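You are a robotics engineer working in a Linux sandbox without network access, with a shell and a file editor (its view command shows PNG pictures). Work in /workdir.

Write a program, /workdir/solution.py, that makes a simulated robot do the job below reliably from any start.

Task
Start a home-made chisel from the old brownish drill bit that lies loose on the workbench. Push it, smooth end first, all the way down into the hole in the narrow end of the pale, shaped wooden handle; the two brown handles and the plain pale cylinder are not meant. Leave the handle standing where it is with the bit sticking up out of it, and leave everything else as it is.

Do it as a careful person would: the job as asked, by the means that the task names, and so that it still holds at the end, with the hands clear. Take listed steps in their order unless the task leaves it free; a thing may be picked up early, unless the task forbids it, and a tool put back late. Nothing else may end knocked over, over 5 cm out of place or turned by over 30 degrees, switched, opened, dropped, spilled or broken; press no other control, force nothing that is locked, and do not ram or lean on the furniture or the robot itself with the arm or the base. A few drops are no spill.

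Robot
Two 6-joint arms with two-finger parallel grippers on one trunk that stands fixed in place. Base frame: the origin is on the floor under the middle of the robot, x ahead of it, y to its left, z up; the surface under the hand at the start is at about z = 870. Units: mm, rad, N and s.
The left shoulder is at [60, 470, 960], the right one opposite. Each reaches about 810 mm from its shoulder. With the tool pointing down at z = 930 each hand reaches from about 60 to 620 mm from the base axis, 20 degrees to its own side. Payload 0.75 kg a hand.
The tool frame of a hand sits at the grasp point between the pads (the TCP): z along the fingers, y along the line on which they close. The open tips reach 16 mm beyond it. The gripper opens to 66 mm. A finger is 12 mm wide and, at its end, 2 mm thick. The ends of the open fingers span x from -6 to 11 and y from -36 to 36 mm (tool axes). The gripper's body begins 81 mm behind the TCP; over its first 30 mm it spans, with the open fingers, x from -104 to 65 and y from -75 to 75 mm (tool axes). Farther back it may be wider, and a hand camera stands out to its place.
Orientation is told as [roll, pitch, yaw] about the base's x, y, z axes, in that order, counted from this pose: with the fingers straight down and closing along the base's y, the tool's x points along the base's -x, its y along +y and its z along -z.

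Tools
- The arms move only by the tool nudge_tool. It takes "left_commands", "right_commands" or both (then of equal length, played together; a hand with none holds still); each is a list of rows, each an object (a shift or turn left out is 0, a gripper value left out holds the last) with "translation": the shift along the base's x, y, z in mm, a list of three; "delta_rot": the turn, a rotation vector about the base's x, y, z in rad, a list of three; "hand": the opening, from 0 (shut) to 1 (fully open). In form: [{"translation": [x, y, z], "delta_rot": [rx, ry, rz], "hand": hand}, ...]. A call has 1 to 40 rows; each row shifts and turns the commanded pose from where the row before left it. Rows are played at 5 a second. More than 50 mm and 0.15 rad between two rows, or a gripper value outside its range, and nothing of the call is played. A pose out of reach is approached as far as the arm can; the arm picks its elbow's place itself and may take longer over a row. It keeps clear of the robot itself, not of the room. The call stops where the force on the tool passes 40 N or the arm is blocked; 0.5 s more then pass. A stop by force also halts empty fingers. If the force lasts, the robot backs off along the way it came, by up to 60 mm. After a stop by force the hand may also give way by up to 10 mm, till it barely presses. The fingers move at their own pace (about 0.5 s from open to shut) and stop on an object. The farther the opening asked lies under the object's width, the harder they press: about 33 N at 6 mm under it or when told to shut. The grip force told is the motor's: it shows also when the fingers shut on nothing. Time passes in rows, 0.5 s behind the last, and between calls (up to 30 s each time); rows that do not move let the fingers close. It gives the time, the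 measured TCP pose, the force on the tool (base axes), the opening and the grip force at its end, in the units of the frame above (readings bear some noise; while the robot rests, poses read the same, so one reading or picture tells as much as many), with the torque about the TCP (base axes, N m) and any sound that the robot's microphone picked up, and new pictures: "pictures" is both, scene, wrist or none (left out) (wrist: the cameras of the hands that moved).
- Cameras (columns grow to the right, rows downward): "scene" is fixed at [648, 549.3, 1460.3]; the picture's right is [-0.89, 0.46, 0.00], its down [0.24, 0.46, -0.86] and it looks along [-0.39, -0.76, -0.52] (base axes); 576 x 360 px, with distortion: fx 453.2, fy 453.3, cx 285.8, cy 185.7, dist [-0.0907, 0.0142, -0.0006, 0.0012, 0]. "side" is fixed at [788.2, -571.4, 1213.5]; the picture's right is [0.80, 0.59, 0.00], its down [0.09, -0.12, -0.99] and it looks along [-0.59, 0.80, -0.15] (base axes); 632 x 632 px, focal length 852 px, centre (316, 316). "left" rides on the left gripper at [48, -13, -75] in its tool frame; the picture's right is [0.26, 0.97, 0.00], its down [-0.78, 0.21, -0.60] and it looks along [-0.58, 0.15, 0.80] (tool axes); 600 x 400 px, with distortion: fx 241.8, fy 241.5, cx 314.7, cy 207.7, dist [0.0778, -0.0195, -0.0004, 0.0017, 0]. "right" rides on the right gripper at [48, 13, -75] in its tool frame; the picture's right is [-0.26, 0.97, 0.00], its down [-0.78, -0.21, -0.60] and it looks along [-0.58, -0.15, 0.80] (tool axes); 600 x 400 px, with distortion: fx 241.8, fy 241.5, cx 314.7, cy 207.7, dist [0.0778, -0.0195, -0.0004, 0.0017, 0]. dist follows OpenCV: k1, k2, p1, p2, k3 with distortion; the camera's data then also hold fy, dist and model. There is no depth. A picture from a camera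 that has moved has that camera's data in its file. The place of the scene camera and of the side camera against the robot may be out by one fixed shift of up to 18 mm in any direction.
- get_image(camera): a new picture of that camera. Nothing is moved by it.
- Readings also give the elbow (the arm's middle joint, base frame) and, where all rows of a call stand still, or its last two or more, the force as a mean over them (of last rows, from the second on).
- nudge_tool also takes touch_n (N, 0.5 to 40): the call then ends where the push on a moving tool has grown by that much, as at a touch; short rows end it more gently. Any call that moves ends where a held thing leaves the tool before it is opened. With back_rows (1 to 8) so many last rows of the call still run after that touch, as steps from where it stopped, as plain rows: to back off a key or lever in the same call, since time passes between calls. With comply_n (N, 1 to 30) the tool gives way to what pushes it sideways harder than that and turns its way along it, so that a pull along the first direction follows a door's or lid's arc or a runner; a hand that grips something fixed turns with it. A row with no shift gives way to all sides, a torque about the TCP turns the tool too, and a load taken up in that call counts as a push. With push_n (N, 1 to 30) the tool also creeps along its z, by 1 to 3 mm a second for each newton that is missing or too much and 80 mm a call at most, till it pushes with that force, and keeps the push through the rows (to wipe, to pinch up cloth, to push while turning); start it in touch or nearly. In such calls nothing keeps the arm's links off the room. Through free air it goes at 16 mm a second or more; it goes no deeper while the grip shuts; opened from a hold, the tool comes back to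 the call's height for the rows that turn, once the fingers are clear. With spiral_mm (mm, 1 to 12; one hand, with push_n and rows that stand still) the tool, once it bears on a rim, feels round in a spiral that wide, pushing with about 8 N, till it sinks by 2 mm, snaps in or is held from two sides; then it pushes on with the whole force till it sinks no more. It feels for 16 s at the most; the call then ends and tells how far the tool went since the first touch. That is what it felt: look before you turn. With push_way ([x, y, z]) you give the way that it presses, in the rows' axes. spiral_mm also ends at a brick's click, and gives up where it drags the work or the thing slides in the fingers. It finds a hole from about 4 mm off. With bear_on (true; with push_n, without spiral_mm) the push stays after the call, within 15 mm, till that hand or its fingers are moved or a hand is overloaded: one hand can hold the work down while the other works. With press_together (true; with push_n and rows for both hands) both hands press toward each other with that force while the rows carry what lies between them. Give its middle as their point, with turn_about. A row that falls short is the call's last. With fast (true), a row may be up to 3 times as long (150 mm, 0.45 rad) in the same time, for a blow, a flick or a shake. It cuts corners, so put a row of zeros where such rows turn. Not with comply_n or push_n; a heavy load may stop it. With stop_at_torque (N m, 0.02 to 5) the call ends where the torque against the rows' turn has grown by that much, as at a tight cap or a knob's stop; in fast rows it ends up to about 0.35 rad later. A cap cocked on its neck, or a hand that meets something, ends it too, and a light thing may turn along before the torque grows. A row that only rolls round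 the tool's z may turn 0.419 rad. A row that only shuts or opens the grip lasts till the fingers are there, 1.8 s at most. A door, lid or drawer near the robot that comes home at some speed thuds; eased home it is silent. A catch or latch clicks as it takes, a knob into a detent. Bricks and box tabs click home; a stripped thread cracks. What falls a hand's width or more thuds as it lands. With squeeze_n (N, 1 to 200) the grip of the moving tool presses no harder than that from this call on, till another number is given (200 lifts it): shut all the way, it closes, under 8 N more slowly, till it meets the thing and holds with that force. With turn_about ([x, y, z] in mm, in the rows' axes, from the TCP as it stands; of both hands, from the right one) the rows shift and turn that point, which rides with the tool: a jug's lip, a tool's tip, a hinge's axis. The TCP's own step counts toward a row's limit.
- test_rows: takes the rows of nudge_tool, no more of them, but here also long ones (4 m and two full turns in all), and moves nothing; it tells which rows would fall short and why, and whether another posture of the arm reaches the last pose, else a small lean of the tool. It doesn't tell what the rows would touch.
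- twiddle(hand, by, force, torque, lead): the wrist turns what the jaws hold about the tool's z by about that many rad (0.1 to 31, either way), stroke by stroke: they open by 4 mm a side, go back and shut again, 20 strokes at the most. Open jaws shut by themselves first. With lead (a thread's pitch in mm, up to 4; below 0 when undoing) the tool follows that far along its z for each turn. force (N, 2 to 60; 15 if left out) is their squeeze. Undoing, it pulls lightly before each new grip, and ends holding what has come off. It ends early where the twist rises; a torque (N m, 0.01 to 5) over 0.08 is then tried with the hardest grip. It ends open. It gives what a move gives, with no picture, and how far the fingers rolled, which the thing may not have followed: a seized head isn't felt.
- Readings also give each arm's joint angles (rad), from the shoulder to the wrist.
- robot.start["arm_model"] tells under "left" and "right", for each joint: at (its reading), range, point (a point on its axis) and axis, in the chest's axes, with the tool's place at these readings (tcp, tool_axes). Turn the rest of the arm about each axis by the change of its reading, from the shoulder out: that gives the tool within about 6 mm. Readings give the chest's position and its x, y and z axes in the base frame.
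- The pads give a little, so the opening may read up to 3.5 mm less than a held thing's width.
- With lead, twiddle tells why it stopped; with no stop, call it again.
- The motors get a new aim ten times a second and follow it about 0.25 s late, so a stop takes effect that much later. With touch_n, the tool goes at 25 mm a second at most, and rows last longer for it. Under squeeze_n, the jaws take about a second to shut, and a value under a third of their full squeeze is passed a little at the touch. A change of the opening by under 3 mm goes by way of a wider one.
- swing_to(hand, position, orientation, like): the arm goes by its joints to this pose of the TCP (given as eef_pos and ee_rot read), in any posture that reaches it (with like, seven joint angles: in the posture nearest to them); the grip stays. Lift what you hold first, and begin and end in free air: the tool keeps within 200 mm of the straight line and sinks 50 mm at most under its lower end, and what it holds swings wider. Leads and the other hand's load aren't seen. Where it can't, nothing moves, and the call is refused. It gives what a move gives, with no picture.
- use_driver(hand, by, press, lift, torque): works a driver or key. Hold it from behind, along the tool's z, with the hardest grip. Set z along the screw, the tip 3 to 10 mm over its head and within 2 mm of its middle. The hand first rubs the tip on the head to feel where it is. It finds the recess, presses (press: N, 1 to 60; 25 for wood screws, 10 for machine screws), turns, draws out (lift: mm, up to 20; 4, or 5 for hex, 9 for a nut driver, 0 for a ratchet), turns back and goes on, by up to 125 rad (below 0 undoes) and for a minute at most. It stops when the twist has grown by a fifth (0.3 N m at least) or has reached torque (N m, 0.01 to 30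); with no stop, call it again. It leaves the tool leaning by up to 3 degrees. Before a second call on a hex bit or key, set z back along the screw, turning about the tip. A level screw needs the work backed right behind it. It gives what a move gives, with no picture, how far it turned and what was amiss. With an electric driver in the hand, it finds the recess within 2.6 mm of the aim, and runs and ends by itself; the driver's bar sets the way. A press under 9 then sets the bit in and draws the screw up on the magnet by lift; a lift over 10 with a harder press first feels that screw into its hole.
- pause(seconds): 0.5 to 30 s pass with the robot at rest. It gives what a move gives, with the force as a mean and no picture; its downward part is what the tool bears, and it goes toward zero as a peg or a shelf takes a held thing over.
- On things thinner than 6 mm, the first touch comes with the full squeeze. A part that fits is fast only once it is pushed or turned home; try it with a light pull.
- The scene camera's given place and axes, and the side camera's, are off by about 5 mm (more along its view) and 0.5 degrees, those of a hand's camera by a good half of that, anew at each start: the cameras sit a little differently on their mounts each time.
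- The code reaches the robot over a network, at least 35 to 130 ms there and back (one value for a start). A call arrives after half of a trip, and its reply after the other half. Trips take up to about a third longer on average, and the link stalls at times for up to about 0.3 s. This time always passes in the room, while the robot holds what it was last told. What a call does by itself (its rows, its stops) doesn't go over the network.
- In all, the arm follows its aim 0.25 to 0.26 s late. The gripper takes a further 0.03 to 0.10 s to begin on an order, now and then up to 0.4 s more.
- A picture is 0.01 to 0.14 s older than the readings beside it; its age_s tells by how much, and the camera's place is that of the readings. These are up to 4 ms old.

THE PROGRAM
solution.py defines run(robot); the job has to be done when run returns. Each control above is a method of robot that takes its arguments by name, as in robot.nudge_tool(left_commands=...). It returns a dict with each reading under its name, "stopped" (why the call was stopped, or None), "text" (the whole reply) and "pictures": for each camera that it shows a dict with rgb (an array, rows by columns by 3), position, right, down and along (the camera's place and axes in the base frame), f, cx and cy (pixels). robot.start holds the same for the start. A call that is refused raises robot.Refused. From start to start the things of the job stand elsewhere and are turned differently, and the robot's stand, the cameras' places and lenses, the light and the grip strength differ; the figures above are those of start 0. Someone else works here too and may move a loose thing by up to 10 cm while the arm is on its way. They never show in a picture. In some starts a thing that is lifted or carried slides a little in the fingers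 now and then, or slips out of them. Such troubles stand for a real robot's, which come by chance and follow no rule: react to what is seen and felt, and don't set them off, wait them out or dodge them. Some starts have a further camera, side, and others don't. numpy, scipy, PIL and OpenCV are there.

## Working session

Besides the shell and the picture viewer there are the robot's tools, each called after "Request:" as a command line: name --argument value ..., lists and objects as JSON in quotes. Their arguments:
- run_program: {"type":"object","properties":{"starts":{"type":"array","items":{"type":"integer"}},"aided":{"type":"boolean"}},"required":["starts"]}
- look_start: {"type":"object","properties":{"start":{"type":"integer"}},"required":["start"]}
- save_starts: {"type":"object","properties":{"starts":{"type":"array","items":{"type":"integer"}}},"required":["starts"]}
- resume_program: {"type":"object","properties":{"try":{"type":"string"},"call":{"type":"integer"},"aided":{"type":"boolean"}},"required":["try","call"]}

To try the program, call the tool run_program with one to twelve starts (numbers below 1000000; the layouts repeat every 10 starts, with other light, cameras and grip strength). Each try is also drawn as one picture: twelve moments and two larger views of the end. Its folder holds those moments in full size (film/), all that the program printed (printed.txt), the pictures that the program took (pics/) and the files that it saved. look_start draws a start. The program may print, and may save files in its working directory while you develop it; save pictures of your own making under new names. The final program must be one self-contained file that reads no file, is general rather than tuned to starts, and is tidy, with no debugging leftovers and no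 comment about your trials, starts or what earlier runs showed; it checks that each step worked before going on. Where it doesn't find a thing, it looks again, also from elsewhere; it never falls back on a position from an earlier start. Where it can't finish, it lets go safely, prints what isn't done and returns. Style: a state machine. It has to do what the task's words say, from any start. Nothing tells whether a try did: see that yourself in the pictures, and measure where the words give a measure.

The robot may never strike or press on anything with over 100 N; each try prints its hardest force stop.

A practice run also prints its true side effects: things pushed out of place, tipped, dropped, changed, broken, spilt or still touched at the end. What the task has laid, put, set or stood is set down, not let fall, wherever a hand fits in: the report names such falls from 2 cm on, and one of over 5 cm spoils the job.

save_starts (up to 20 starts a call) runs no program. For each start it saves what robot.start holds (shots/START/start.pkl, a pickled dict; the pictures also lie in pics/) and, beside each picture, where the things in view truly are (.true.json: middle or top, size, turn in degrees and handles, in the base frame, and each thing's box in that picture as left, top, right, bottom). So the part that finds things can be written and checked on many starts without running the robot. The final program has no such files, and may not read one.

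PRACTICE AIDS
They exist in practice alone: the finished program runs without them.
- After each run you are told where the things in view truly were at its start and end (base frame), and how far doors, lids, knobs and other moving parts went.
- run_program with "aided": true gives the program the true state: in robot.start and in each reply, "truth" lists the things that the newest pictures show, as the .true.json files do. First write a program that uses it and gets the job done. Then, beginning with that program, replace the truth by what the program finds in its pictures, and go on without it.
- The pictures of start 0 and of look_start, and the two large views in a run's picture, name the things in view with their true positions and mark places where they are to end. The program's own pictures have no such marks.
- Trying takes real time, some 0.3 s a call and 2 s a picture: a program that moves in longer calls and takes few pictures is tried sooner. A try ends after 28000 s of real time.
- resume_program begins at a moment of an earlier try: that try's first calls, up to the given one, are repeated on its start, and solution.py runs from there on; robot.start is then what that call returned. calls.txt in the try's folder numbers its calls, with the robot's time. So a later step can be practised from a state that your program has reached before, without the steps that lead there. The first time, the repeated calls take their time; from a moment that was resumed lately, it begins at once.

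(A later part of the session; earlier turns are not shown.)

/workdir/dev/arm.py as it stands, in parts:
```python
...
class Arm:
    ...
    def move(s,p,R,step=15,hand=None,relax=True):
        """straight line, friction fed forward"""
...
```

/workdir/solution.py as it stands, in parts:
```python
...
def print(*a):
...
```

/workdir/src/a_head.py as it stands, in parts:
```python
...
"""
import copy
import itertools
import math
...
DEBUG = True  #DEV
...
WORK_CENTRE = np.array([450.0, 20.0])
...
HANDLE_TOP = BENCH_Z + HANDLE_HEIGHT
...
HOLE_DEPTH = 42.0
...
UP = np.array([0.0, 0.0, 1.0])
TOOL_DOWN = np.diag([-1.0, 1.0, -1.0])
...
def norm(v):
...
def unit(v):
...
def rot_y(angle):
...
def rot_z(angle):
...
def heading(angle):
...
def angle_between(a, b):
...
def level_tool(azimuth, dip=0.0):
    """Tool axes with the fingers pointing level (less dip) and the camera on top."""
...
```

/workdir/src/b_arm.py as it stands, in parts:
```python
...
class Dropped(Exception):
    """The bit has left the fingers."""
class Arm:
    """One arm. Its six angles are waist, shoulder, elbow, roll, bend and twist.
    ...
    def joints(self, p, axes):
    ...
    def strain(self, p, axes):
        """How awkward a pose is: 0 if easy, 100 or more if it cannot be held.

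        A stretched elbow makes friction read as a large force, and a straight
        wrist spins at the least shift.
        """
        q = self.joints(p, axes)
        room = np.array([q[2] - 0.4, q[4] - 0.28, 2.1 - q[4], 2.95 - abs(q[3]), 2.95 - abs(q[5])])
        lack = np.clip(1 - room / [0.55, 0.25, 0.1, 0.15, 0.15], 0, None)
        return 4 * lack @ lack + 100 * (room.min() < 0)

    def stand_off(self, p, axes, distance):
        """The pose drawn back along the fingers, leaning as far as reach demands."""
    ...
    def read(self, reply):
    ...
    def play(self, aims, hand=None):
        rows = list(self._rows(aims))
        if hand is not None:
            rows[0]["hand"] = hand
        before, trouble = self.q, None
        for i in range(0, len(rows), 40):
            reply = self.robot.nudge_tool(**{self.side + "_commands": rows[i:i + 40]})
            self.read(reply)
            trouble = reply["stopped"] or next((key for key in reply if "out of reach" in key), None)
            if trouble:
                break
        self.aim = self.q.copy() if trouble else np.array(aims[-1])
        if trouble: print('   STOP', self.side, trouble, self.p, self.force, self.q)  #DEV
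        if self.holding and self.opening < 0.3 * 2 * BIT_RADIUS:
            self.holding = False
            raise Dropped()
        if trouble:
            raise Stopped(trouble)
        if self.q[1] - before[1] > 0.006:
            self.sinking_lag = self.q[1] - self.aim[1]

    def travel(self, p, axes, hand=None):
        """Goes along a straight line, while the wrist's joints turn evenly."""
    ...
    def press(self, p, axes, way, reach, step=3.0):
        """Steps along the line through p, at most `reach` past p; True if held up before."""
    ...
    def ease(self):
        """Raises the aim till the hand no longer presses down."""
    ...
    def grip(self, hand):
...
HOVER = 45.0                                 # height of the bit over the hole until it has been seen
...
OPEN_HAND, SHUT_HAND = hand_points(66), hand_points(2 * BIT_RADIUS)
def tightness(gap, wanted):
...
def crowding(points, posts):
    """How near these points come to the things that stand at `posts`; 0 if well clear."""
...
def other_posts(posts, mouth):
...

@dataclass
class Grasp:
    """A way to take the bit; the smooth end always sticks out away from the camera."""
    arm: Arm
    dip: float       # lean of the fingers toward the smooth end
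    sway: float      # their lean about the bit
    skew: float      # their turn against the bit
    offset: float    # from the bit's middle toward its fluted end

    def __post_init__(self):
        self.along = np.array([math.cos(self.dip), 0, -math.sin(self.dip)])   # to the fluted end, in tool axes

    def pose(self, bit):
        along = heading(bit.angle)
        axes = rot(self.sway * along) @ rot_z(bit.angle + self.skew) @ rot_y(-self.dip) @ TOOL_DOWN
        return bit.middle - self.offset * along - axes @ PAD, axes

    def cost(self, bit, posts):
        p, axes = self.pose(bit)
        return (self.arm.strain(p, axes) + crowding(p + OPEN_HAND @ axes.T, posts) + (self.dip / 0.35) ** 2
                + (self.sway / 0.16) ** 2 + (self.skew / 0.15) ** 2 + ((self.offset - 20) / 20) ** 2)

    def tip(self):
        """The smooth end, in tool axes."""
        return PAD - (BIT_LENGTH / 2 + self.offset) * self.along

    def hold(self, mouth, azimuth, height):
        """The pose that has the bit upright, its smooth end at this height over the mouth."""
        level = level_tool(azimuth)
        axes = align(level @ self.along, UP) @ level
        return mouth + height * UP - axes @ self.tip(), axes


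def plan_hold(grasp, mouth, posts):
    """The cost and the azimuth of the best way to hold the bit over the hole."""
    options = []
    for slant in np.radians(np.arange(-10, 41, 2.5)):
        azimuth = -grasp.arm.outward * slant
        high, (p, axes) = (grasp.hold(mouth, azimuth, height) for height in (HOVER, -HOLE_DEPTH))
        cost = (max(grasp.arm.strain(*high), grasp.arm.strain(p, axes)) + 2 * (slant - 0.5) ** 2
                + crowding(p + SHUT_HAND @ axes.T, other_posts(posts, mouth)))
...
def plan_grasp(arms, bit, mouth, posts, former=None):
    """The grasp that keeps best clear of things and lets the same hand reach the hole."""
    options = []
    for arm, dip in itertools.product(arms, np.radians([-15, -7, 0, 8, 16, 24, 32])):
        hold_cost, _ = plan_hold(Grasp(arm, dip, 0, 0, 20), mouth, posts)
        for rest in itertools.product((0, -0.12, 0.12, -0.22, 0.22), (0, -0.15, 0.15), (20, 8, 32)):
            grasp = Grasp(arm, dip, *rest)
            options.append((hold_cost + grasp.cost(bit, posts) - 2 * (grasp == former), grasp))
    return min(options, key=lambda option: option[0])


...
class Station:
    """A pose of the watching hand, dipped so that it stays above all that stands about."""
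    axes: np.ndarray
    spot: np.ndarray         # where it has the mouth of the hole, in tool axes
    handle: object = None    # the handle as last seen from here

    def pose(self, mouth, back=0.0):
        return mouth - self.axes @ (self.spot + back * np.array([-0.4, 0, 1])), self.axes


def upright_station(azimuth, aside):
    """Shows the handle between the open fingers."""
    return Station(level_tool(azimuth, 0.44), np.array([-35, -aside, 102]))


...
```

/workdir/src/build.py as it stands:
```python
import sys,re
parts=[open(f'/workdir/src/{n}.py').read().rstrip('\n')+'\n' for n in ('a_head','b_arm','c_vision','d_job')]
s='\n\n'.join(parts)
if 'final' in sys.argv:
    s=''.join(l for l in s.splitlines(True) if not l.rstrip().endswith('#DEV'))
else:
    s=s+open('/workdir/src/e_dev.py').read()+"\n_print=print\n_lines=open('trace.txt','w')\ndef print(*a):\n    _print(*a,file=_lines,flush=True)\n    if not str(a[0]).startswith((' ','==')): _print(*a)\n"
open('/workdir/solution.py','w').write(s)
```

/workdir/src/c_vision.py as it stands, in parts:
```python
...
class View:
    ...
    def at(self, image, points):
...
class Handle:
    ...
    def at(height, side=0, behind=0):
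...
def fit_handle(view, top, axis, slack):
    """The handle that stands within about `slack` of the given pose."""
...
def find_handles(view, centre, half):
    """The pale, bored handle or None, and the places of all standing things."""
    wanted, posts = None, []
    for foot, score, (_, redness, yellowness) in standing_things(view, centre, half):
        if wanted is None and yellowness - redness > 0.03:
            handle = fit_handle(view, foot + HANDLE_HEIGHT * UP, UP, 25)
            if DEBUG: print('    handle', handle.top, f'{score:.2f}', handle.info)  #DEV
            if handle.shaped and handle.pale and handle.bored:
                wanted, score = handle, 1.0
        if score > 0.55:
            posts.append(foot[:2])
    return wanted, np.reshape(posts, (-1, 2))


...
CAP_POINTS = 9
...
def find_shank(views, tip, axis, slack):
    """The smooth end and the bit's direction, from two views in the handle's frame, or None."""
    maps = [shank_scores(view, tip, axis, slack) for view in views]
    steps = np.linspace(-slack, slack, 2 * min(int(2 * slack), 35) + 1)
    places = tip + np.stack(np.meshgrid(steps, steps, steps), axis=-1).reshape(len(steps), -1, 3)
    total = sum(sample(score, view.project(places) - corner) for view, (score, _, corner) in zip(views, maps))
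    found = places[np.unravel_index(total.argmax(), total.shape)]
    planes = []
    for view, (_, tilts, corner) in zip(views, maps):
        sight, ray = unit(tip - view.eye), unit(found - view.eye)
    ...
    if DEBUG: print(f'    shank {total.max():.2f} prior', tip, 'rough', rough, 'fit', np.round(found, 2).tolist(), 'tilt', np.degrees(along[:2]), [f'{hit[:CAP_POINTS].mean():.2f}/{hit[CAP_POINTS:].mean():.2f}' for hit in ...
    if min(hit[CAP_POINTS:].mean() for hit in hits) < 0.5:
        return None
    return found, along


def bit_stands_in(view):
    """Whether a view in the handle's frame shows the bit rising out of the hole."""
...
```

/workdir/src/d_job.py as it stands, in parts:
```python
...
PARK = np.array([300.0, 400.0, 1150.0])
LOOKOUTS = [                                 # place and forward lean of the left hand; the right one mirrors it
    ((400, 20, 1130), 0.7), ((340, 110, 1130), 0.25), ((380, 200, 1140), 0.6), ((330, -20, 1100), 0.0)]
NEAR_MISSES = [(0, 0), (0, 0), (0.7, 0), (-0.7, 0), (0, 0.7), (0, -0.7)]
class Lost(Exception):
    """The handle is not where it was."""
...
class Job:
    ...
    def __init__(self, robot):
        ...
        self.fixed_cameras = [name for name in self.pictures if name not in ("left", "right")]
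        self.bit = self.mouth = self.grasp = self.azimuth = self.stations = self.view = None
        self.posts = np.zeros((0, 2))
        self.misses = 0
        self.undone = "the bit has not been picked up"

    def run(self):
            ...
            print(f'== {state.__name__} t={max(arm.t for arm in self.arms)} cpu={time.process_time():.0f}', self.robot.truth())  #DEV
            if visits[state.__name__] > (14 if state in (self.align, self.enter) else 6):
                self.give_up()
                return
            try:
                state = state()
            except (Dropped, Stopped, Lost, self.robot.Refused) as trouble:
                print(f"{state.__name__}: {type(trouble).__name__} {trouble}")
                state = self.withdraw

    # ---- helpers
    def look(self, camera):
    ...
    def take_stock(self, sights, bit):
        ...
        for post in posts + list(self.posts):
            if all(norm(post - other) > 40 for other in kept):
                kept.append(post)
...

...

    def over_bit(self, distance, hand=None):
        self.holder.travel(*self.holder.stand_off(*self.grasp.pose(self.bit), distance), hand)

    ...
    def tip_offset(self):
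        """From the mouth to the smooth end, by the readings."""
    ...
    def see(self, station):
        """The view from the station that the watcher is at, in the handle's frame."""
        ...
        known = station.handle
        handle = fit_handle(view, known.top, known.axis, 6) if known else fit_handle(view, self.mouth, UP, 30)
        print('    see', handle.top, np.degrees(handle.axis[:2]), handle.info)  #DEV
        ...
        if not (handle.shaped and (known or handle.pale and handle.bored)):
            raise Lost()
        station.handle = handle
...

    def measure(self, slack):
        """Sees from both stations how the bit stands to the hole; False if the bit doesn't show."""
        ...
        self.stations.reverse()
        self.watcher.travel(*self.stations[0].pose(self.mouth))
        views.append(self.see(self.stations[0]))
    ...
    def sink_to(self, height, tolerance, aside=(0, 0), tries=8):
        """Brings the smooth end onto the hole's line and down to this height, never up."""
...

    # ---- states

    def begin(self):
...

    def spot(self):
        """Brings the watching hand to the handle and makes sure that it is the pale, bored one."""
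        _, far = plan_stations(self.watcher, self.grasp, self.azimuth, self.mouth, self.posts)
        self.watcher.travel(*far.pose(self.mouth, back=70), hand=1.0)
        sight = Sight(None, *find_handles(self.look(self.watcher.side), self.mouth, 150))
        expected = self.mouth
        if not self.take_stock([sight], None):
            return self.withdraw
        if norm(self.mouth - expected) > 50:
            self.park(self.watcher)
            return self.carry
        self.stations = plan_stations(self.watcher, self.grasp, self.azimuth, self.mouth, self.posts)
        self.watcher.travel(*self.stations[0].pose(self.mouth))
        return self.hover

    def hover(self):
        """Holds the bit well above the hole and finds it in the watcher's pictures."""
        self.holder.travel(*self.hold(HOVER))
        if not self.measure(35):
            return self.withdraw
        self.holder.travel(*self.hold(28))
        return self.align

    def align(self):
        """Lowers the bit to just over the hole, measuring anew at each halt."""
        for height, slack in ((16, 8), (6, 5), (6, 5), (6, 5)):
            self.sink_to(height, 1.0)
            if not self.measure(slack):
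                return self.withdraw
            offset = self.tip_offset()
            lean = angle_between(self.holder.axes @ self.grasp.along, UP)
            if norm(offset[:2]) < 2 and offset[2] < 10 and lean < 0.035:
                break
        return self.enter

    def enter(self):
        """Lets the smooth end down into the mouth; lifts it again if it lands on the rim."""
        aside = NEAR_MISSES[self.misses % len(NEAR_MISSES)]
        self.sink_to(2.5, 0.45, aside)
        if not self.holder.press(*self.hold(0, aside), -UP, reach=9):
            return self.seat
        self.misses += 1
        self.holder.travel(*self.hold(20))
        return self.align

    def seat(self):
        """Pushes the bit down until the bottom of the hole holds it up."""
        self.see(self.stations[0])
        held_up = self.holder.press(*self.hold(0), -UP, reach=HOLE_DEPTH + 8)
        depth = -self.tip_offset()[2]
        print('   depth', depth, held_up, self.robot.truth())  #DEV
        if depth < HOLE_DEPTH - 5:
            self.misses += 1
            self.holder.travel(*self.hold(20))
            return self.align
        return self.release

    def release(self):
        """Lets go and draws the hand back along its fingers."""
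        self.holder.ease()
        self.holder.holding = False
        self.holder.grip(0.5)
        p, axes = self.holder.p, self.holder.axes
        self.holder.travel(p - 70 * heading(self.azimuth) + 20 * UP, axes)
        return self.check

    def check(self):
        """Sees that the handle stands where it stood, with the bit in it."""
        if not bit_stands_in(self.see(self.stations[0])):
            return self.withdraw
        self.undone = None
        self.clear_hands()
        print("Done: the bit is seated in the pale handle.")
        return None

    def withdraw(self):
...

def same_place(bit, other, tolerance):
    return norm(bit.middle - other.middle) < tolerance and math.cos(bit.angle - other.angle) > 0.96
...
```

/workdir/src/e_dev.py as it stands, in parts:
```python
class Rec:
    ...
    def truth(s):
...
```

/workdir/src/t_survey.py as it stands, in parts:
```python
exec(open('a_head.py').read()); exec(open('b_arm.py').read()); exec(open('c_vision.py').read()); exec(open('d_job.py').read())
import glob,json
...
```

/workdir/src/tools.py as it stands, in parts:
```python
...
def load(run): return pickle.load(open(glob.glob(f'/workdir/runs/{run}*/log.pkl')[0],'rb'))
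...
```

View /workdir/view/b.png

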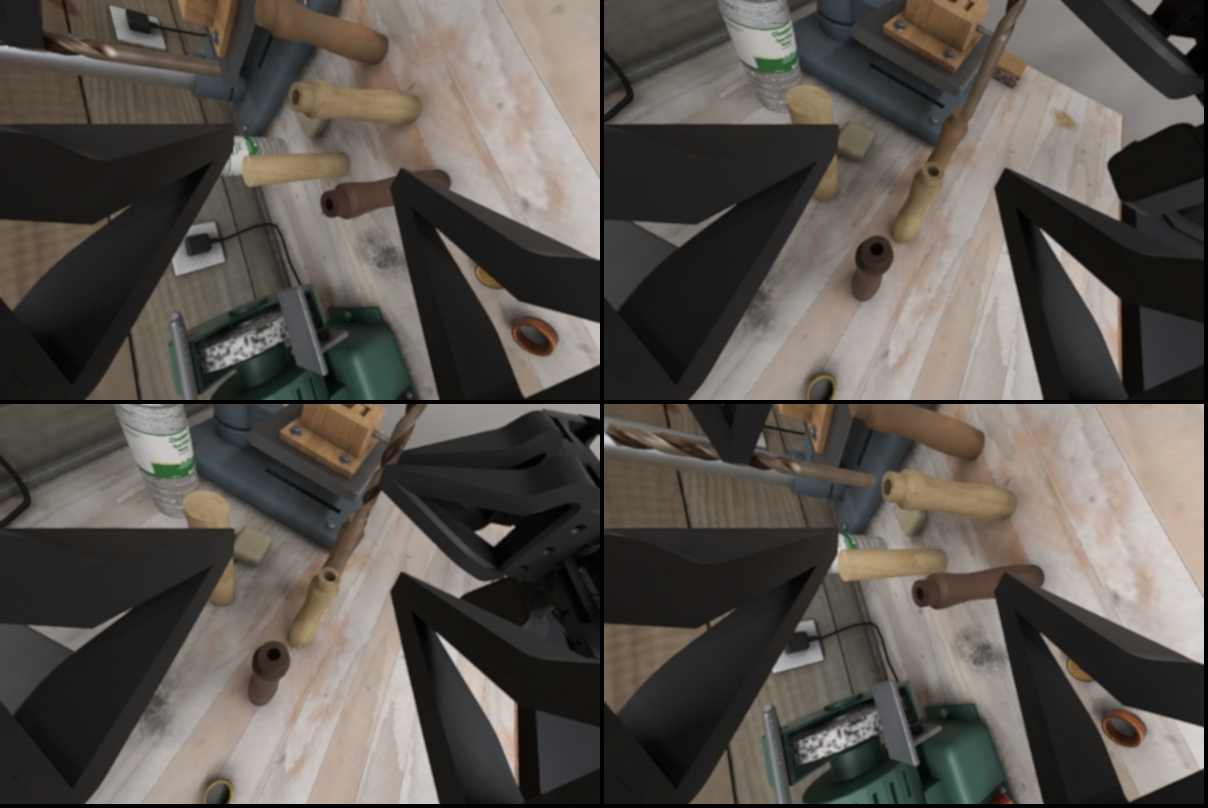

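```bash
cd /workdir/src; python3 - <<'E'
import re
s=open('b_arm.py').read()
s=s.replace("""        lack = np.clip(1 - room / [0.55, 0.25, 0.1, 0.15, 0.15], 0, None)
        return 4 * lack @ lack + 100 * (room.min() < 0)""","""        lack = np.clip(1 - room / [0.6, 0.25, 0.1, 0.15, 0.15], 0, None)
        return lack ** 2 @ [9, 4, 4, 4, 4] + 100 * (room.min() < 0)""")
s=s.replace("hold_cost, _ = plan_hold(Grasp(arm, dip, 0, 0, 20), mouth, posts)","hold_cost, _ = plan_hold(Grasp(arm, dip, 0, 0, 20), mouth, posts[:0])")
a=s.index("def upright_station")
s=s[:a]+'''def upright_station(azimuth, aside, back):
    """Shows the handle between the open fingers."""
    return Station(level_tool(azimuth, 0.44), np.array([-35, aside, 102]) + back * Station.AWAY)


def sideways_station(azimuth, outward):
    """Shows it beside the fingers; the hand is narrow so, and its camera faces the holder."""
    return Station(level_tool(azimuth, 0.6) @ rot_z(outward * math.pi / 2), np.array([0, -15 * outward, 115]))


def plan_stations(arm, grasp, hold_azimuth, mouth, posts, shunned=()):
    """Two stations that see the handle from far apart; the one next to the holder first.

    A brown handle right behind the bit would hide the bit's outline.
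    """
    holds = [grasp.hold(mouth, hold_azimuth, height) for height in (HOVER, 0, -HOLE_DEPTH)]
    holder = np.concatenate([p + SHUT_HAND @ axes.T for p, axes in holds])
    others = other_posts(posts, mouth) - mouth[:2]

    def rate(station):
        p, axes = station.pose(mouth)
        hand, sight = p + OPEN_HAND @ axes.T, mouth - p - axes @ arm.eye
        station.sight = unit(sight[:2])
        behind = np.abs(others[others @ station.sight > 0] @ [station.sight[1], -station.sight[0]])
        return station, (0.3 * arm.strain(p, axes) + tightness(cdist(hand, holder).min(), 36)
                         + tightness(mouth[0] - hand[:, 0].max(), -45) + norm(sight) / 70
                         + min(6, 4 * tightness(behind.min(initial=99), 30))
                         + sum(norm(station.sight - other) < 0.08 for other in shunned))

    azimuths = hold_azimuth - arm.outward * np.radians(np.arange(50, 125, 2.5))
    nears = [rate(sideways_station(azimuth, arm.outward)) for azimuth in azimuths]
    fars = [rate(upright_station(*choice)) for choice in itertools.product(azimuths, (-22, 0, 22), (0, 25, 50))]
    (near, _), (far, _) = min(itertools.product(nears, fars), key=lambda pair: (
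        pair[0][1] + pair[1][1] + 2.5 / (norm(pair[0][0].sight - pair[1][0].sight) + 0.1)))
    if DEBUG: print('   stations', f'hold {math.degrees(hold_azimuth):.0f}', [f'az {math.degrees(math.atan2(v.axes[1, 2], v.axes[0, 2])):.0f} {v.spot} cost {rate(v)[1]:.1f} sight {math.degrees(math.atan2(v.sight[1], v.sight[0])):.0f}' for v in (near, far)])  #DEV
    return [near, far]
'''
s=s.replace('''    handle: object = None    # the handle as last seen from here

    def pose(self, mouth, back=0.0):
        return mouth - self.axes @ (self.spot + back * np.array([-0.4, 0, 1])), self.axes
''','''    sight: np.ndarray = None     # the way it looks, seen from above
    handle: object = None        # the handle as last seen from here

    AWAY = np.array([-0.4, 0, 1])

    def pose(self, mouth, back=0.0):
        return mouth - self.axes @ (self.spot + back * self.AWAY), self.axes
''').replace("    spot: np.ndarray         # where it has","    spot: np.ndarray             # where it has")
open('b_arm.py','w').write(s)
E
cat > t_plan.py <<'E'
exec(open('a_head.py').read()); exec(open('b_arm.py').read())
from types import SimpleNamespace as NS
import sys
d=pickle.load(open('../shots/0/start.pkl','rb'))
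robot=NS(start=d)
L,R=Arm(robot,'left'),Arm(robot,'right')
def path(arm,a,b):
    arm.p,arm.q=a[0],arm.joints(*a); out=[]
    arm.play=lambda aims,hand=None: out.extend(aims)
    import io,contextlib
    with contextlib.redirect_stdout(io.StringIO()): arm.travel(*b)
    return [arm.pose(q+arm.SAG) for q in out]
def pts(pose,H=OPEN_HAND): return pose[0]+H@pose[1].T
lay=[(371,70,-27,555,-50),(465,138,65,555,-50),(312,-44,-21,505,-50),(371,87,47,555,-50),(359,91,118,555,0),(392,68,78,555,-50),(501,-57,102,605,-50),(360,6,24,605,-50),(351,157,179,555,-50),(471,142,141,555,0)]
def plan(x,y,a,hx,hy,move=(0,0),arms=(L,R)):
    posts=np.array([[hx+move[0],hy+move[1]],[hx+5,hy+80],[hx+5,hy-80],[hx+115,hy]],float); mouth=np.r_[posts[0],1010.]
    bit=NS(middle=np.array([x,y,874.]),angle=math.radians(a))
    c,g=plan_grasp(arms,bit,mouth,posts); hc,az=plan_hold(g,mouth,posts); o=R if g.arm is L else L
    p,ax=g.pose(bit)
    print(f'{x},{y},{a} h {mouth[:2]}: {g.arm.side} cost {c:.1f} dip {math.degrees(g.dip):.0f} sway {g.sway} skew {g.skew} off {g.offset} q3 {np.degrees(g.arm.joints(p,ax))[2]:.0f} hold {hc:.1f} az {math.degrees(az):.0f}')
    v=plan_stations(o,g,az,mouth,posts)
    H=np.concatenate([pts(g.hold(mouth,az,h),SHUT_HAND) for h in (45,0)])
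    P=path(o,v[0].pose(mouth),v[1].pose(mouth))
    park=(np.array([300,400.*o.outward,1150]),TOOL_DOWN)
    spot=v[0].pose(mouth,70)
    P2=path(o,park,spot)+path(o,spot,v[0].pose(mouth))
    rp,ra=g.hold(mouth,az,70); ready=(rp-120*heading(az),ra)
    P3=path(g.arm,g.arm.stand_off(p,ax,190),ready)
    HB=np.vstack([SHUT_HAND,g.tip()])
    print(f'      vq {[np.degrees(o.joints(*w.pose(mouth))).round().astype(int).tolist() for w in v]} gap {min(cdist(pts(k),H).min() for k in P):.0f} low {min(pts(k)[:,2].min() for k in P):.0f} in-low {min(pts(k)[:,2].min() for k in P2):.0f} in-gap {min(cdist(pts(k),pts(ready,SHUT_HAND)).min() for k in P2):.0f} carry-low {min(pts(k,HB)[:,2].min() for k in P3):.0f} crowd {max(crowding(pts(k,HB),posts) for k in P3):.1f}')
if __name__=='__main__':
    for l in lay: plan(*l)
    for mv in ((-100,0),(-70,70),(-70,-70),(50,40)):
        plan(*lay[5],mv)
E
time python3 t_plan.py
```

```text
371,70,-27 h [555. -50.]: left cost 0.2 dip -7 sway 0 skew 0 off 20 q3 59 hold 0.1 az -30
   stations hold -30 ['az 43 [  0  15 115] cost 3.4 sight 25', 'az 68 [-35.  22. 102.] cost 2.8 sight 63']
      vq [[39, 17, 87, 9, 20, 79], [27, 25, 78, 66, 40, 100]] gap 28 low 1019 in-low 1019 in-gap 103 carry-low 1019 crowd 0.0
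465,138,65 h [555. -50.]: left cost 0.2 dip -7 sway 0 skew 0 off 20 q3 55 hold 0.1 az -30
   stations hold -30 ['az 43 [  0  15 115] cost 3.4 sight 25', 'az 68 [-35.  22. 102.] cost 2.8 sight 63']
      vq [[39, 17, 87, 9, 20, 79], [27, 25, 78, 66, 40, 100]] gap 28 low 1019 in-low 1019 in-gap 103 carry-low 1026 crowd 0.0
312,-44,-21 h [505. -50.]: right cost 0.0 dip 0 sway 0 skew 0 off 20 q3 66 hold 0.0 az 28
   stations hold 28 ['az -45 [  0 -15 115] cost 3.1 sight -28', 'az -70 [-35. -22. 102.] cost 2.9 sight -66']
      vq [[-52, 24, 78, 16, 23, -108], [-40, 29, 73, -59, 31, -111]] gap 27 low 1014 in-low 1018 in-gap 102 carry-low 1042 crowd 0.0
371,87,47 h [555. -50.]: left cost 0.2 dip -7 sway 0 skew 0 off 20 q3 66 hold 0.1 az -30
   stations hold -30 ['az 43 [  0  15 115] cost 3.4 sight 25', 'az 68 [-35.  22. 102.] cost 2.8 sight 63']
      vq [[39, 17, 87, 9, 20, 79], [27, 25, 78, 66, 40, 100]] gap 28 low 1019 in-low 1019 in-gap 103 carry-low 1026 crowd 0.0
359,91,118 h [555.   0.]: left cost 1.1 dip 0 sway 0 skew -0.15 off 20 q3 62 hold 0.0 az -22
   stations hold -22 ['az 50 [  0  15 115] cost 3.0 sight 33', 'az 60 [-45.   0. 127.] cost 3.2 sight 65']
      vq [[39, 24, 78, 22, 24, 64], [33, 25, 74, 55, 30, 117]] gap 31 low 1025 in-low 1018 in-gap 103 carry-low 1044 crowd 0.0
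392,68,78 h [555. -50.]: left cost 0.2 dip -7 sway 0 skew 0 off 20 q3 57 hold 0.1 az -30
   stations hold -30 ['az 43 [  0  15 115] cost 3.4 sight 25', 'az 68 [-35.  22. 102.] cost 2.8 sight 63']
      vq [[39, 17, 87, 9, 20, 79], [27, 25, 78, 66, 40, 100]] gap 28 low 1019 in-low 1019 in-gap 103 carry-low 1026 crowd 0.0
501,-57,102 h [605. -50.]: right cost 3.0 dip 8 sway -0.22 skew 0 off 20 q3 48 hold 0.2 az 18
   stations hold 18 ['az -55 [  0 -15 115] cost 2.8 sight -38', 'az -53 [-45.  22. 127.] cost 3.8 sight -66']
      vq [[-38, 39, 55, -26, 34, -58], [-36, 38, 54, -33, 28, -143]] gap 30 low 1037 in-low 1016 in-gap 104 carry-low 1061 crowd 0.0
360,6,24 h [605. -50.]: right cost 0.4 dip 8 sway 0 skew 0 off 20 q3 55 hold 0.2 az 18
   stations hold 18 ['az -55 [  0 -15 115] cost 2.8 sight -38', 'az -53 [-45.  22. 127.] cost 3.8 sight -66']
      vq [[-38, 39, 55, -26, 34, -58], [-36, 38, 54, -33, 28, -143]] gap 30 low 1037 in-low 1016 in-gap 104 carry-low 1061 crowd 0.0
351,157,179 h [555. -50.]: left cost 0.2 dip -7 sway 0 skew 0 off 20 q3 87 hold 0.1 az -30
   stations hold -30 ['az 43 [  0  15 115] cost 3.4 sight 25', 'az 68 [-35.  22. 102.] cost 2.8 sight 63']
      vq [[39, 17, 87, 9, 20, 79], [27, 25, 78, 66, 40, 100]] gap 28 low 1019 in-low 1019 in-gap 103 carry-low 1017 crowd 0.0
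471,142,141 h [555.   0.]: left cost 2.5 dip -15 sway 0.12 skew -0.15 off 20 q3 67 hold 0.0 az -28
   stations hold -28 ['az 45 [  0  15 115] cost 3.2 sight 28', 'az 60 [-35.   0. 102.] cost 3.2 sight 66']
      vq [[43, 23, 79, 5, 22, 84], [34, 29, 72, 57, 28, 115]] gap 27 low 1017 in-low 1018 in-gap 101 carry-low 1007 crowd 0.0
392,68,78 h [455. -50.]: left cost 0.1 dip -7 sway 0 skew 0 off 20 q3 57 hold 0.0 az -28
   stations hold -28 ['az 68 [  0  15 115] cost 2.8 sight 50', 'az 70 [-35. -22. 102.] cost 2.8 sight 86']
      vq [[31, 10, 97, 55, 37, 19], [27, 15, 91, 70, 41, 94]] gap 44 low 1016 in-low 1020 in-gap 144 carry-low 1029 crowd 0.0
392,68,78 h [485.  20.]: left cost 1.6 dip 0 sway -0.12 skew 0 off 20 q3 58 hold 0.0 az -28
   stations hold -28 ['az 60 [  0  15 115] cost 2.9 sight 43', 'az 70 [-35. -22. 102.] cost 2.8 sight 86']
      vq [[42, 19, 86, 36, 26, 46], [34, 27, 75, 64, 36, 104]] gap 45 low 1016 in-low 1019 in-gap 135 carry-low 1043 crowd 0.0
392,68,78 h [ 485. -120.]: left cost 0.6 dip -7 sway 0 skew 0 off 20 q3 57 hold 0.5 az -38
   stations hold -38 ['az 53 [  0  15 115] cost 2.8 sight 35', 'az 70 [-35. -22. 102.] cost 2.8 sight 86']
      vq [[28, 2, 106, 48, 28, 31], [16, 16, 91, 70, 51, 89]] gap 49 low 1019 in-low 1020 in-gap 137 carry-low 1021 crowd 0.0
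392,68,78 h [605. -10.]: left cost 0.5 dip -7 sway 0 skew 0 off 20 q3 57 hold 10.6 az -25
   stations hold -25 ['az 48 [  0  15 115] cost 2.9 sight 30', 'az 65 [-35. -22. 102.] cost 2.9 sight 81']
      vq [[36, 30, 70, 22, 27, 64], [25, 42, 51, 56, 44, 114]] gap 29 low 1017 in-low 1018 in-gap 103 carry-low 1026 crowd 0.0
real	0m30.596s
user	0m30.337s
sys	0m0.292s
```

```bash
cd /workdir/src; python3 - <<'E'
s=open('b_arm.py').read()
a=s.index("@dataclass\nclass Station")
s=s[:a]+'''@dataclass
class Station:
    """A pose of the watching hand, dipped so that it stays above all that stands about."""
    mouth: np.ndarray
    axes: np.ndarray
    spot: np.ndarray             # where it has the mouth of the hole, in tool axes
    sight: np.ndarray = None     # the way it looks, seen from above
    handle: object = None        # the handle as last seen from here

    AWAY = np.array([-0.4, 0, 1])

    @classmethod
    def upright(cls, mouth, azimuth, aside, back):
        """Shows the handle between the open fingers."""
        return cls(mouth, level_tool(azimuth, 0.44), np.array([-35, aside, 102]) + back * cls.AWAY)

    @classmethod
    def sideways(cls, mouth, azimuth, outward):
        """Shows it beside the fingers; the hand is narrow so, and its camera faces the holder."""
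        return cls(mouth, level_tool(azimuth, 0.6) @ rot_z(outward * math.pi / 2), np.array([0, -15 * outward, 115]))

    def pose(self, back=0.0):
        return self.mouth - self.axes @ (self.spot + back * self.AWAY), self.axes


def plan_stations(arm, grasp, hold_azimuth, mouth, posts, shunned):
    """Two stations that see the handle from far apart; the one next to the holder first.

    A brown handle right behind the bit would hide the bit's outline.
    """
    holds = [grasp.hold(mouth, hold_azimuth, height) for height in (HOVER, 0, -HOLE_DEPTH)]
    holder = np.concatenate([p + SHUT_HAND @ axes.T for p, axes in holds])
    others = other_posts(posts, mouth) - mouth[:2]

    def rate(station):
        p, axes = station.pose()
        hand, sight = p + OPEN_HAND @ axes.T, mouth - p - axes @ arm.eye
        station.sight = unit(sight[:2])
        behind = np.abs(others[others @ station.sight > 0] @ [station.sight[1], -station.sight[0]])
        return station, (0.3 * arm.strain(p, axes) + tightness(cdist(hand, holder).min(), 39)
                         + tightness(mouth[0] - hand[:, 0].max(), -45) + norm(sight) / 70
                         + min(6, 4 * tightness(behind.min(initial=99), 30))
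                         + sum(norm(station.sight - other) < 0.08 for other in shunned))

    azimuths = hold_azimuth - arm.outward * np.radians(np.arange(55, 115, 2.5))
    nears = [rate(Station.sideways(mouth, azimuth, arm.outward)) for azimuth in azimuths]
    fars = [rate(Station.upright(mouth, *choice)) for choice in itertools.product(azimuths, (-22, 0, 22), (0, 25, 50))]
    (near, _), (far, _) = min(itertools.product(nears, fars), key=lambda pair: (
        pair[0][1] + pair[1][1] + 2.5 / (norm(pair[0][0].sight - pair[1][0].sight) + 0.1)))
    if DEBUG: print('   stations', f'hold {math.degrees(hold_azimuth):.0f}', [f'az {math.degrees(math.atan2(v.axes[1, 2], v.axes[0, 2])):.0f} {v.spot} cost {rate(v)[1]:.1f} sight {math.degrees(math.atan2(v.sight[1], v.sight[0])):.0f}' for v in (near, far)])  #DEV
    return [near, far]
'''
open('b_arm.py','w').write(s)

s=open('c_vision.py').read()
s=s.replace("""        if score > 0.55:
            posts.append(foot[:2])""","""        if score > 0.55 and view.at(view.grey, foot[None])[0] > 0:
            posts.append(foot[:2])""")
s=s.replace("""    if min(hit[CAP_POINTS:].mean() for hit in hits) < 0.5:
        return None""","""    if min(hit[CAP_POINTS:].mean() for hit in hits) < 0.65 or max(hit[:CAP_POINTS].mean() for hit in hits) < 0.5:
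        return None""")
open('c_vision.py','w').write(s)

s=open('d_job.py').read()
s=s.replace("((400, 20, 1130), 0.7), ((340, 110, 1130), 0.25), ((380, 200, 1140), 0.6), ((330, -20, 1100), 0.0)]",
 "((420, 90, 1120), 0.85), ((340, 130, 1110), 0.3), ((410, 210, 1130), 0.65), ((330, 60, 1090), 0.6)]")
s=s.replace("""        self.bit = self.mouth = self.grasp = self.azimuth = self.stations = self.view = None
        self.posts = np.zeros((0, 2))
""","""        self.bit = self.mouth = self.grasp = self.azimuth = self.stations = None
        self.posts = np.zeros((0, 2))
        self.shunned = []
""")
s=s.replace("""            if visits[state.__name__] > (14 if state in (self.align, self.enter) else 6):
                self.give_up()
                return
            try:
                state = state()
            except (Dropped, Stopped, Lost, self.robot.Refused) as trouble:
                print(f"{state.__name__}: {type(trouble).__name__} {trouble}")
                state = self.withdraw
""","""            if visits[state.__name__] > (16 if state in (self.align, self.enter) else 8):
                state = self.give_up
            try:
                state = state()
            except (Dropped, Stopped, Lost, self.robot.Refused) as trouble:
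                print(f"{state.__name__}: {trouble}")
                fell_in = isinstance(trouble, Dropped) and state in (self.enter, self.seat)
                state = self.release if fell_in else self.withdraw
""")
s=s.replace("> 40 for other in kept","> 55 for other in kept")
s=s.replace("raise Lost()",'raise Lost("the handle is not where it was")')
s=s.replace("fit_handle(view, self.mouth, UP, 30)","fit_handle(view, station.mouth, UP, 30)")
s=s.replace("self.stations[0].pose(self.mouth)","self.stations[0].pose()")
a=s.index("    def spot(self):"); b=s.index("    def enter(self):")
s=s[:a]+'''    def spot(self):
        """Brings the watching hand to the handle and makes sure that it is the pale, bored one."""
        self.choose_stations()
        self.watcher.travel(*self.stations[0].pose(back=70), hand=1.0)
        handle, posts = find_handles(self.look(self.watcher.side), self.mouth, 150)
        print('   spot', handle and handle.top, posts.round().tolist())  #DEV
        if handle is None:
            return self.withdraw
        expected, self.mouth, self.posts = self.mouth, np.append(handle.top[:2], HANDLE_TOP), posts
        if norm(self.mouth - expected) > 50:
            self.clear_hands()
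            self.park(self.watcher)
            return self.carry
        self.choose_stations()
        self.watcher.travel(*self.stations[0].pose())
        return self.hover

    def hover(self):
        """Holds the bit well above the hole and finds it in the watcher's pictures."""
        self.holder.travel(*self.hold(HOVER))
        if not self.measure(35):
            return self.unseen
        self.holder.travel(*self.hold(28))
        return self.align

    def align(self):
        """Lowers the bit to just over the hole, measuring anew at each halt."""
        for height, slack in ((16, 8), (6, 5), (6, 5), (6, 5)):
            self.sink_to(height, 1.0)
            if not self.measure(slack):
                return self.unseen
            offset = self.tip_offset()
            lean = angle_between(self.holder.axes @ self.grasp.along, UP)
            if norm(offset[:2]) < 2 and offset[2] < 10 and lean < 0.035:
                break
        return self.enter

    def unseen(self):
        """The bit doesn't show over the hole: looks from other places, every other time with a new grasp."""
        self.shunned += [station.sight for station in self.stations]
        self.lift_out()
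        return self.spot if len(self.shunned) % 4 else self.put_back

'''+s[b:]
s=s.replace('''    def over_bit(self''','''    def choose_stations(self):
        _, self.azimuth = plan_hold(self.grasp, self.mouth, self.posts)
        self.stations = plan_stations(self.watcher, self.grasp, self.azimuth, self.mouth, self.posts, self.shunned)

    def over_bit(self''')
a=s.index("    def enter(self):"); b=s.index("def same_place")
s=s[:a]+'''    def enter(self):
        """Lets the smooth end down into the mouth."""
        aside = NEAR_MISSES[self.misses % len(NEAR_MISSES)]
        self.sink_to(2.5, 0.45, aside)
        on_rim = self.holder.press(*self.hold(0, aside), -UP, reach=9)
        return self.missed if on_rim else self.seat

    def seat(self):
        """Pushes the bit down until the bottom of the hole holds it up."""
        self.see(self.stations[0])
        self.holder.press(*self.hold(0), -UP, reach=HOLE_DEPTH + 8)
        print('   depth', -self.tip_offset()[2], self.robot.truth())  #DEV
        return self.release if -self.tip_offset()[2] > HOLE_DEPTH - 5 else self.missed

    def missed(self):
        """The bit was held up early: lifts it for another go, in the end with a new grasp."""
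        self.misses += 1
        self.lift_out(20)
        return self.align if self.misses % len(NEAR_MISSES) else self.put_back

    def release(self):
        """Lets go and draws the hand back along its fingers."""
        self.holder.ease()
        self.holder.holding = False
        self.holder.grip(0.5)
        p, axes = self.holder.p, self.holder.axes
        self.holder.travel(p - 70 * heading(self.azimuth) + 20 * UP, axes)
        return self.check

    def check(self):
        """Sees that the handle stands where it stood, with the bit in it."""
        if not bit_stands_in(self.see(self.stations[0])):
            return self.withdraw
        self.clear_hands()
        print("Done: the bit is seated in the pale handle.")
        return None

    def withdraw(self):
        """Takes the hands out of the way, to look at the whole bench again."""
        self.clear_hands()
        for arm in self.arms:
            self.park(arm)
        return self.survey

    def put_back(self):
        """Lays the bit down where it was taken."""
        self.clear_hands()
        self.park(self.watcher)
        self.grasp.dip = math.atan2(-self.grasp.along[2], self.grasp.along[0])
        self.over_bit(190)
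        self.over_bit(35)
        p, axes = self.grasp.pose(self.bit)
        self.holder.press(p, axes, axes[:, 2], reach=20)
        self.holder.ease()
        self.holder.holding = False
        self.holder.grip(0.5)
        self.over_bit(80)
        return self.approach

    def give_up(self):
        """Leaves the bit on the bench and the hands clear."""
        print(f"Not done: {self.undone}.")
        for step in [self.put_back] * 2 * self.holder.holding + [self.clear_hands]:
            with contextlib.suppress(Dropped, Stopped, self.robot.Refused):
                if self.holder.holding or step == self.clear_hands:
                    step()


'''+s[b:]
s=s.replace('''    # ---- states
''','''    def lift_out(self, height=HOVER):
        """Raises the bit straight up if it is in or just over the handle."""
        offset = self.tip_offset()
        if norm(offset[:2]) < 50 and offset[2] < height - 5:
            self.holder.travel(self.holder.p + (height - offset[2]) * UP, self.holder.axes)

    def clear_hands(self):
        """Draws both hands back along their fingers and up over all that stands on the bench."""
        if self.holder.holding:
            self.lift_out()
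        for arm in (self.watcher, self.holder):
            if arm.p[2] < PARK[2] - 30 or arm.p[0] > WORK_CENTRE[0]:
                back = 70 * arm.axes[:, 2]
                arm.travel(arm.p - back + max(0, PARK[2] - 30 - arm.p[2] + back[2]) * UP, arm.axes)

    # ---- states
''')
open('d_job.py','w').write(s)
s=open('b_arm.py').read()
s=s.replace("raise Dropped()",'raise Dropped("the bit has left the fingers")')
open('b_arm.py','w').write(s)
s=open('a_head.py').read()
s=s.replace("import copy\n","import contextlib\nimport copy\n")
open('a_head.py','w').write(s)
E
sed -i 's/plan_stations(o,g,az,mouth,posts)/plan_stations(o,g,az,mouth,posts,[])/; s/\.pose(mouth,70)/.pose(70)/; s/\.pose(mouth)/.pose()/g' t_plan.py
cat > /tmp/lo.py <<'E'
import sys; sys.argv=['x']
src=open('t_plan.py').read().split("if __name__")[0]; exec(src); exec(open('c_vision.py').read()); exec(open('d_job.py').read())
for pl,lean in LOOKOUTS:
    print(pl,np.degrees(L.joints(np.array(pl,float),rot_y(-lean)@TOOL_DOWN)).round())
for l in (lay[0],lay[4],lay[7]): plan(*l)
E
python3 /tmp/lo.py; python3 build.py; cd ..; python3 -c "import solution"; rm -f trace.txt
```

```text
(420, 90, 1120) [-61.  26.  61.  44.  71. -68.]
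(340, 130, 1110) [-57.  21.  58.  14.  91. -55.]
(410, 210, 1130) [-49.   9.  76.  29.  71. -52.]
(330, 60, 1090) [-69.  27.  58.  32.  82. -70.]
371,70,-27 h [555. -50.]: left cost 0.2 dip -7 sway 0 skew 0 off 20 q3 59 hold 0.1 az -30
   stations hold -30 ['az 45 [  0  15 115] cost 3.3 sight 28', 'az 70 [-35.  22. 102.] cost 3.0 sight 66']
      vq [[37, 18, 87, 19, 21, 68], [26, 26, 76, 66, 44, 99]] gap 33 low 1020 in-low 1019 in-gap 109 carry-low 1019 crowd 0.0
359,91,118 h [555.   0.]: left cost 1.1 dip 0 sway 0 skew -0.15 off 20 q3 62 hold 0.0 az -22
   stations hold -22 ['az 50 [  0  15 115] cost 3.1 sight 33', 'az 60 [-45.   0. 127.] cost 3.2 sight 65']
      vq [[39, 24, 78, 22, 24, 64], [33, 25, 74, 55, 30, 117]] gap 31 low 1025 in-low 1018 in-gap 103 carry-low 1044 crowd 0.0
360,6,24 h [605. -50.]: right cost 0.4 dip 8 sway 0 skew 0 off 20 q3 55 hold 0.2 az 18
   stations hold 18 ['az -55 [  0 -15 115] cost 3.0 sight -38', 'az -53 [-55.  22. 152.] cost 3.6 sight -65']
      vq [[-38, 39, 55, -26, 34, -58], [-35, 34, 57, -33, 29, -143]] gap 37 low 1036 in-low 1016 in-gap 104 carry-low 1061 crowd 0.0
```

Request:
run_program --starts '[0,7,4]' --aided true

```text
start 0: the program ran to its end; ended at 146 s after 108 calls; force stops 0; side effects: none; picture: runs/014_start0/film.png
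truly, at the start (base frame, mm): old drill bit middle [371.0, 70.0, 874.0], turned -27.0 degrees; ash chisel handle bore top [555.0, -50.0, 970.0], turned -90.0 degrees; cherry chisel handle middle [560.0, -130.0, 940.0], turned -90.0 degrees; walnut chisel handle middle [560.0, 30.0, 940.0], turned -90.0 degrees; ash chisel handle middle [555.0, -50.0, 940.0], turned -90.0 degrees; brass ferrule middle [545.0, 120.0, 877.0], turned -90.0 degrees; copper ferrule middle [540.0, 170.0, 877.0], turned -90.0 degrees; right eye shield middle [670.0, 115.0, 1099.0], turned to -0.0 degrees (shut 0.0, open 70.0); boring jig thumbscrew middle [581.0, -310.0, 1004.0], turned to 0.0 degrees (shut 0.0, open 900.0); thick drill bit middle [565.0, 288.0, 939.0], turned 124.0 degrees; medium drill bit middle [565.0, 330.0, 936.0], turned 93.0 degrees; boring jig shoe middle [637.0, -310.0, 1004.0], slid to 0.0 (shut 0.0, open 5.0)
truly, at the end (base frame, mm): old drill bit middle [555.0, -48.0, 1025.0], turned -78.0 degrees; ash chisel handle bore top [555.0, -50.0, 970.0], turned -90.0 degrees; boring jig thumbscrew middle [581.0, -310.0, 1004.0], turned to 0.0 degrees (shut 0.0, open 900.0); cherry chisel handle middle [560.0, -130.0, 940.0], turned -90.0 degrees; walnut chisel handle middle [560.0, 30.0, 940.0], turned -90.0 degrees; ash chisel handle middle [555.0, -50.0, 940.0], turned -90.0 degrees; boring jig shoe middle [637.0, -310.0, 1004.0], slid to 0.0 (shut 0.0, open 5.0); right eye shield middle [670.0, 115.0, 1099.0], turned to -0.0 degrees (shut 0.0, open 70.0); drill press chuck middle [660.0, -310.0, 1293.0], turned to 0.0 degrees (shut 0.0, open 360.0); brass ferrule middle [545.0, 120.0, 877.0], turned -90.0 degrees; spare handle blank middle [670.0, -50.0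, 940.0], turned -90.0 degrees; copper ferrule middle [540.0, 170.0, 877.0], turned -90.0 degrees; foam wax pad middle [680.0, -135.0, 883.0]; lid middle [810.0, -145.0, 1080.0], turned -90.0 degrees; drill press quill middle [660.0, -310.0, 1398.0], slid to -0.0 (shut 0.0, open 86.0); drill press feed lever middle [710.0, -218.0, 1410.0], turned to -0.0 degrees (shut 0.0, open 130.0)
truly, parts that move: right eye shield turns from 0 (shut) to 70 (open) degrees: -0 at the start, -0 to -0 on the way, -0 at the end; boring jig thumbscrew turns from 0 (shut) to 900 (open) degrees: 0 at the start, 0 to 0 on the way, 0 at the end; boring jig shoe slides from 0 (shut) to 5 (open) mm: 0 at the start, 0 to 0 on the way, 0 at the end; drill press chuck turns from 0 (shut) to 360 (open) degrees: 0 at the start, 0 to 0 on the way, 0 at the end; drill press quill slides from 0 (shut) to 86 (open) mm: -0 at the start, -0 to -0 on the way, -0 at the end; grinder switch turns from -15 (shut) to 15 (open) degrees: -15 at the start, -15 to -15 on the way, -15 at the end; grinding wheels turns from 0 (shut) to 360 (open) degrees: 0 at the start, 0 to 0 on the way, 0 at the end; drill press feed lever turns from 0 (shut) to 130 (open) degrees: -0 at the start, -0 to -0 on the way, -0 at the end
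Done: the bit is seated in the pale handle.

start 7: the program ran to its end; ended at 94 s after 56 calls; force stops 0; side effects: none; picture: runs/014_start7/film.png
truly, at the start (base frame, mm): old drill bit middle [360.0, 6.0, 874.0], turned 24.0 degrees; ash chisel handle bore top [605.0, -50.0, 970.0], turned -90.0 degrees; cherry chisel handle middle [610.0, -130.0, 940.0], turned -90.0 degrees; walnut chisel handle middle [610.0, 30.0, 940.0], turned -90.0 degrees; ash chisel handle middle [605.0, -50.0, 940.0], turned -90.0 degrees; brass ferrule middle [595.0, 120.0, 877.0], turned -90.0 degrees; copper ferrule middle [590.0, 170.0, 877.0], turned -90.0 degrees; boring jig thumbscrew middle [631.0, -310.0, 1004.0], turned to 0.0 degrees (shut 0.0, open 900.0); thick drill bit middle [615.0, 288.0, 939.0], turned 124.0 degrees; right eye shield middle [720.0, 115.0, 1099.0], turned to -0.0 degrees (shut 0.0, open 70.0)
truly, at the end (base frame, mm): old drill bit middle [360.0, 6.0, 874.0], turned 24.0 degrees; ash chisel handle bore top [605.0, -50.0, 970.0], turned -90.0 degrees; ash chisel handle middle [605.0, -50.0, 940.0], turned -90.0 degrees; cherry chisel handle middle [610.0, -130.0, 940.0], turned -90.0 degrees; walnut chisel handle middle [610.0, 30.0, 940.0], turned -90.0 degrees; brass ferrule middle [595.0, 120.0, 877.0], turned -90.0 degrees; copper ferrule middle [590.0, 170.0, 877.0], turned -90.0 degrees; medium drill bit middle [615.0, 330.0, 936.0], turned 93.0 degrees; boring jig thumbscrew middle [631.0, -310.0, 1004.0], turned to 0.0 degrees (shut 0.0, open 900.0); thick drill bit middle [615.0, 288.0, 939.0], turned 124.0 degrees; spare handle blank middle [720.0, -50.0, 940.0], turned -90.0 degrees; right eye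 shield middle [720.0, 115.0, 1099.0], turned to -0.0 degrees (shut 0.0, open 70.0); glue dish middle [600.0, 470.0, 881.0], turned -90.0 degrees; drill bit block middle [615.0, 330.0, 888.0], turned -90.0 degrees; left eye shield middle [720.0, 385.0, 1099.0], turned to -0.0 degrees (shut 0.0, open 70.0); boring jig shoe middle [686.0, -310.0, 1004.0], slid to 0.0 (shut 0.0, open 5.0)
truly, parts that move: boring jig thumbscrew turns from 0 (shut) to 900 (open) degrees: 0 at the start, 0 to 0 on the way, 0 at the end; right eye shield turns from 0 (shut) to 70 (open) degrees: -0 at the start, -0 to -0 on the way, -0 at the end; left eye shield turns from 0 (shut) to 70 (open) degrees: -0 at the start, -0 to -0 on the way, -0 at the end; boring jig shoe slides from 0 (shut) to 5 (open) mm: 0 at the start, 0 to 0 on the way, 0 at the end
Not done: the bit has not been picked up.

start 4: the program ran to its end; ended at 177 s after 57 calls; force stops 0; side effects: none; picture: runs/014_start4/film.png
truly, at the start (base frame, mm): old drill bit middle [359.0, 91.0, 874.0], turned 118.0 degrees; ash chisel handle bore top [555.0, 0.0, 970.0], turned -90.0 degrees; cherry chisel handle middle [560.0, -80.0, 940.0], turned -90.0 degrees; ash chisel handle middle [555.0, 0.0, 940.0], turned -90.0 degrees; walnut chisel handle middle [560.0, 80.0, 940.0], turned -90.0 degrees; boring jig thumbscrew middle [581.0, -260.0, 1004.0], turned to 0.0 degrees (shut 0.0, open 900.0); brass ferrule middle [545.0, 170.0, 877.0], turned -90.0 degrees; copper ferrule middle [540.0, 220.0, 877.0], turned -90.0 degrees; right eye shield middle [670.0, 165.0, 1099.0], turned to -0.0 degrees (shut 0.0, open 70.0); thick drill bit middle [565.0, 338.0, 939.0], turned 124.0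 degrees; boring jig shoe middle [637.0, -260.0, 1004.0], slid to 0.0 (shut 0.0, open 5.0); medium drill bit middle [565.0, 380.0, 936.0], turned 93.0 degrees
truly, at the end (base frame, mm): old drill bit middle [359.0, 91.0, 874.0], turned 118.0 degrees; ash chisel handle bore top [555.0, 0.0, 970.0], turned -90.0 degrees; medium drill bit middle [565.0, 380.0, 936.0], turned 93.0 degrees; thick drill bit middle [565.0, 338.0, 939.0], turned 124.0 degrees; thin drill bit middle [565.0, 422.0, 927.0], turned -84.0 degrees; boring jig thumbscrew middle [581.0, -260.0, 1004.0], turned to 0.0 degrees (shut 0.0, open 900.0); drill bit block middle [565.0, 380.0, 888.0], turned -90.0 degrees; left eye shield middle [670.0, 435.0, 1099.0], turned to -0.0 degrees (shut 0.0, open 70.0); sanding block middle [560.0, -460.0, 885.0], turned 0.0 degrees; glue dish middle [550.0, 520.0, 881.0], turned -90.0 degrees; boring jig shoe middle [637.0, -260.0, 1004.0], slid to 0.0 (shut 0.0, open 5.0); copper ferrule middle [540.0, 220.0, 877.0], turned -90.0 degrees; drill press chuck middle [660.0, -260.0, 1293.0], turned to 0.0 degrees (shut 0.0, open 360.0); brass ferrule middle [545.0, 170.0, 877.0], turned -90.0 degrees; right eye shield middle [670.0, 165.0, 1099.0], turned to -0.0 degrees (shut 0.0, open 70.0)
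truly, parts that move: boring jig thumbscrew turns from 0 (shut) to 900 (open) degrees: 0 at the start, 0 to 0 on the way, 0 at the end; right eye shield turns from 0 (shut) to 70 (open) degrees: -0 at the start, -0 to -0 on the way, -0 at the end; boring jig shoe slides from 0 (shut) to 5 (open) mm: 0 at the start, 0 to 0 on the way, 0 at the end; drill press chuck turns from 0 (shut) to 360 (open) degrees: 0 at the start, 0 to 0 on the way, 0 at the end; grinder switch turns from -15 (shut) to 15 (open) degrees: -15 at the start, -15 to -15 on the way, -15 at the end; left eye shield turns from 0 (shut) to 70 (open) degrees: -0 at the start, -0 to -0 on the way, -0 at the end
Not done: the bit has not been picked up.
```

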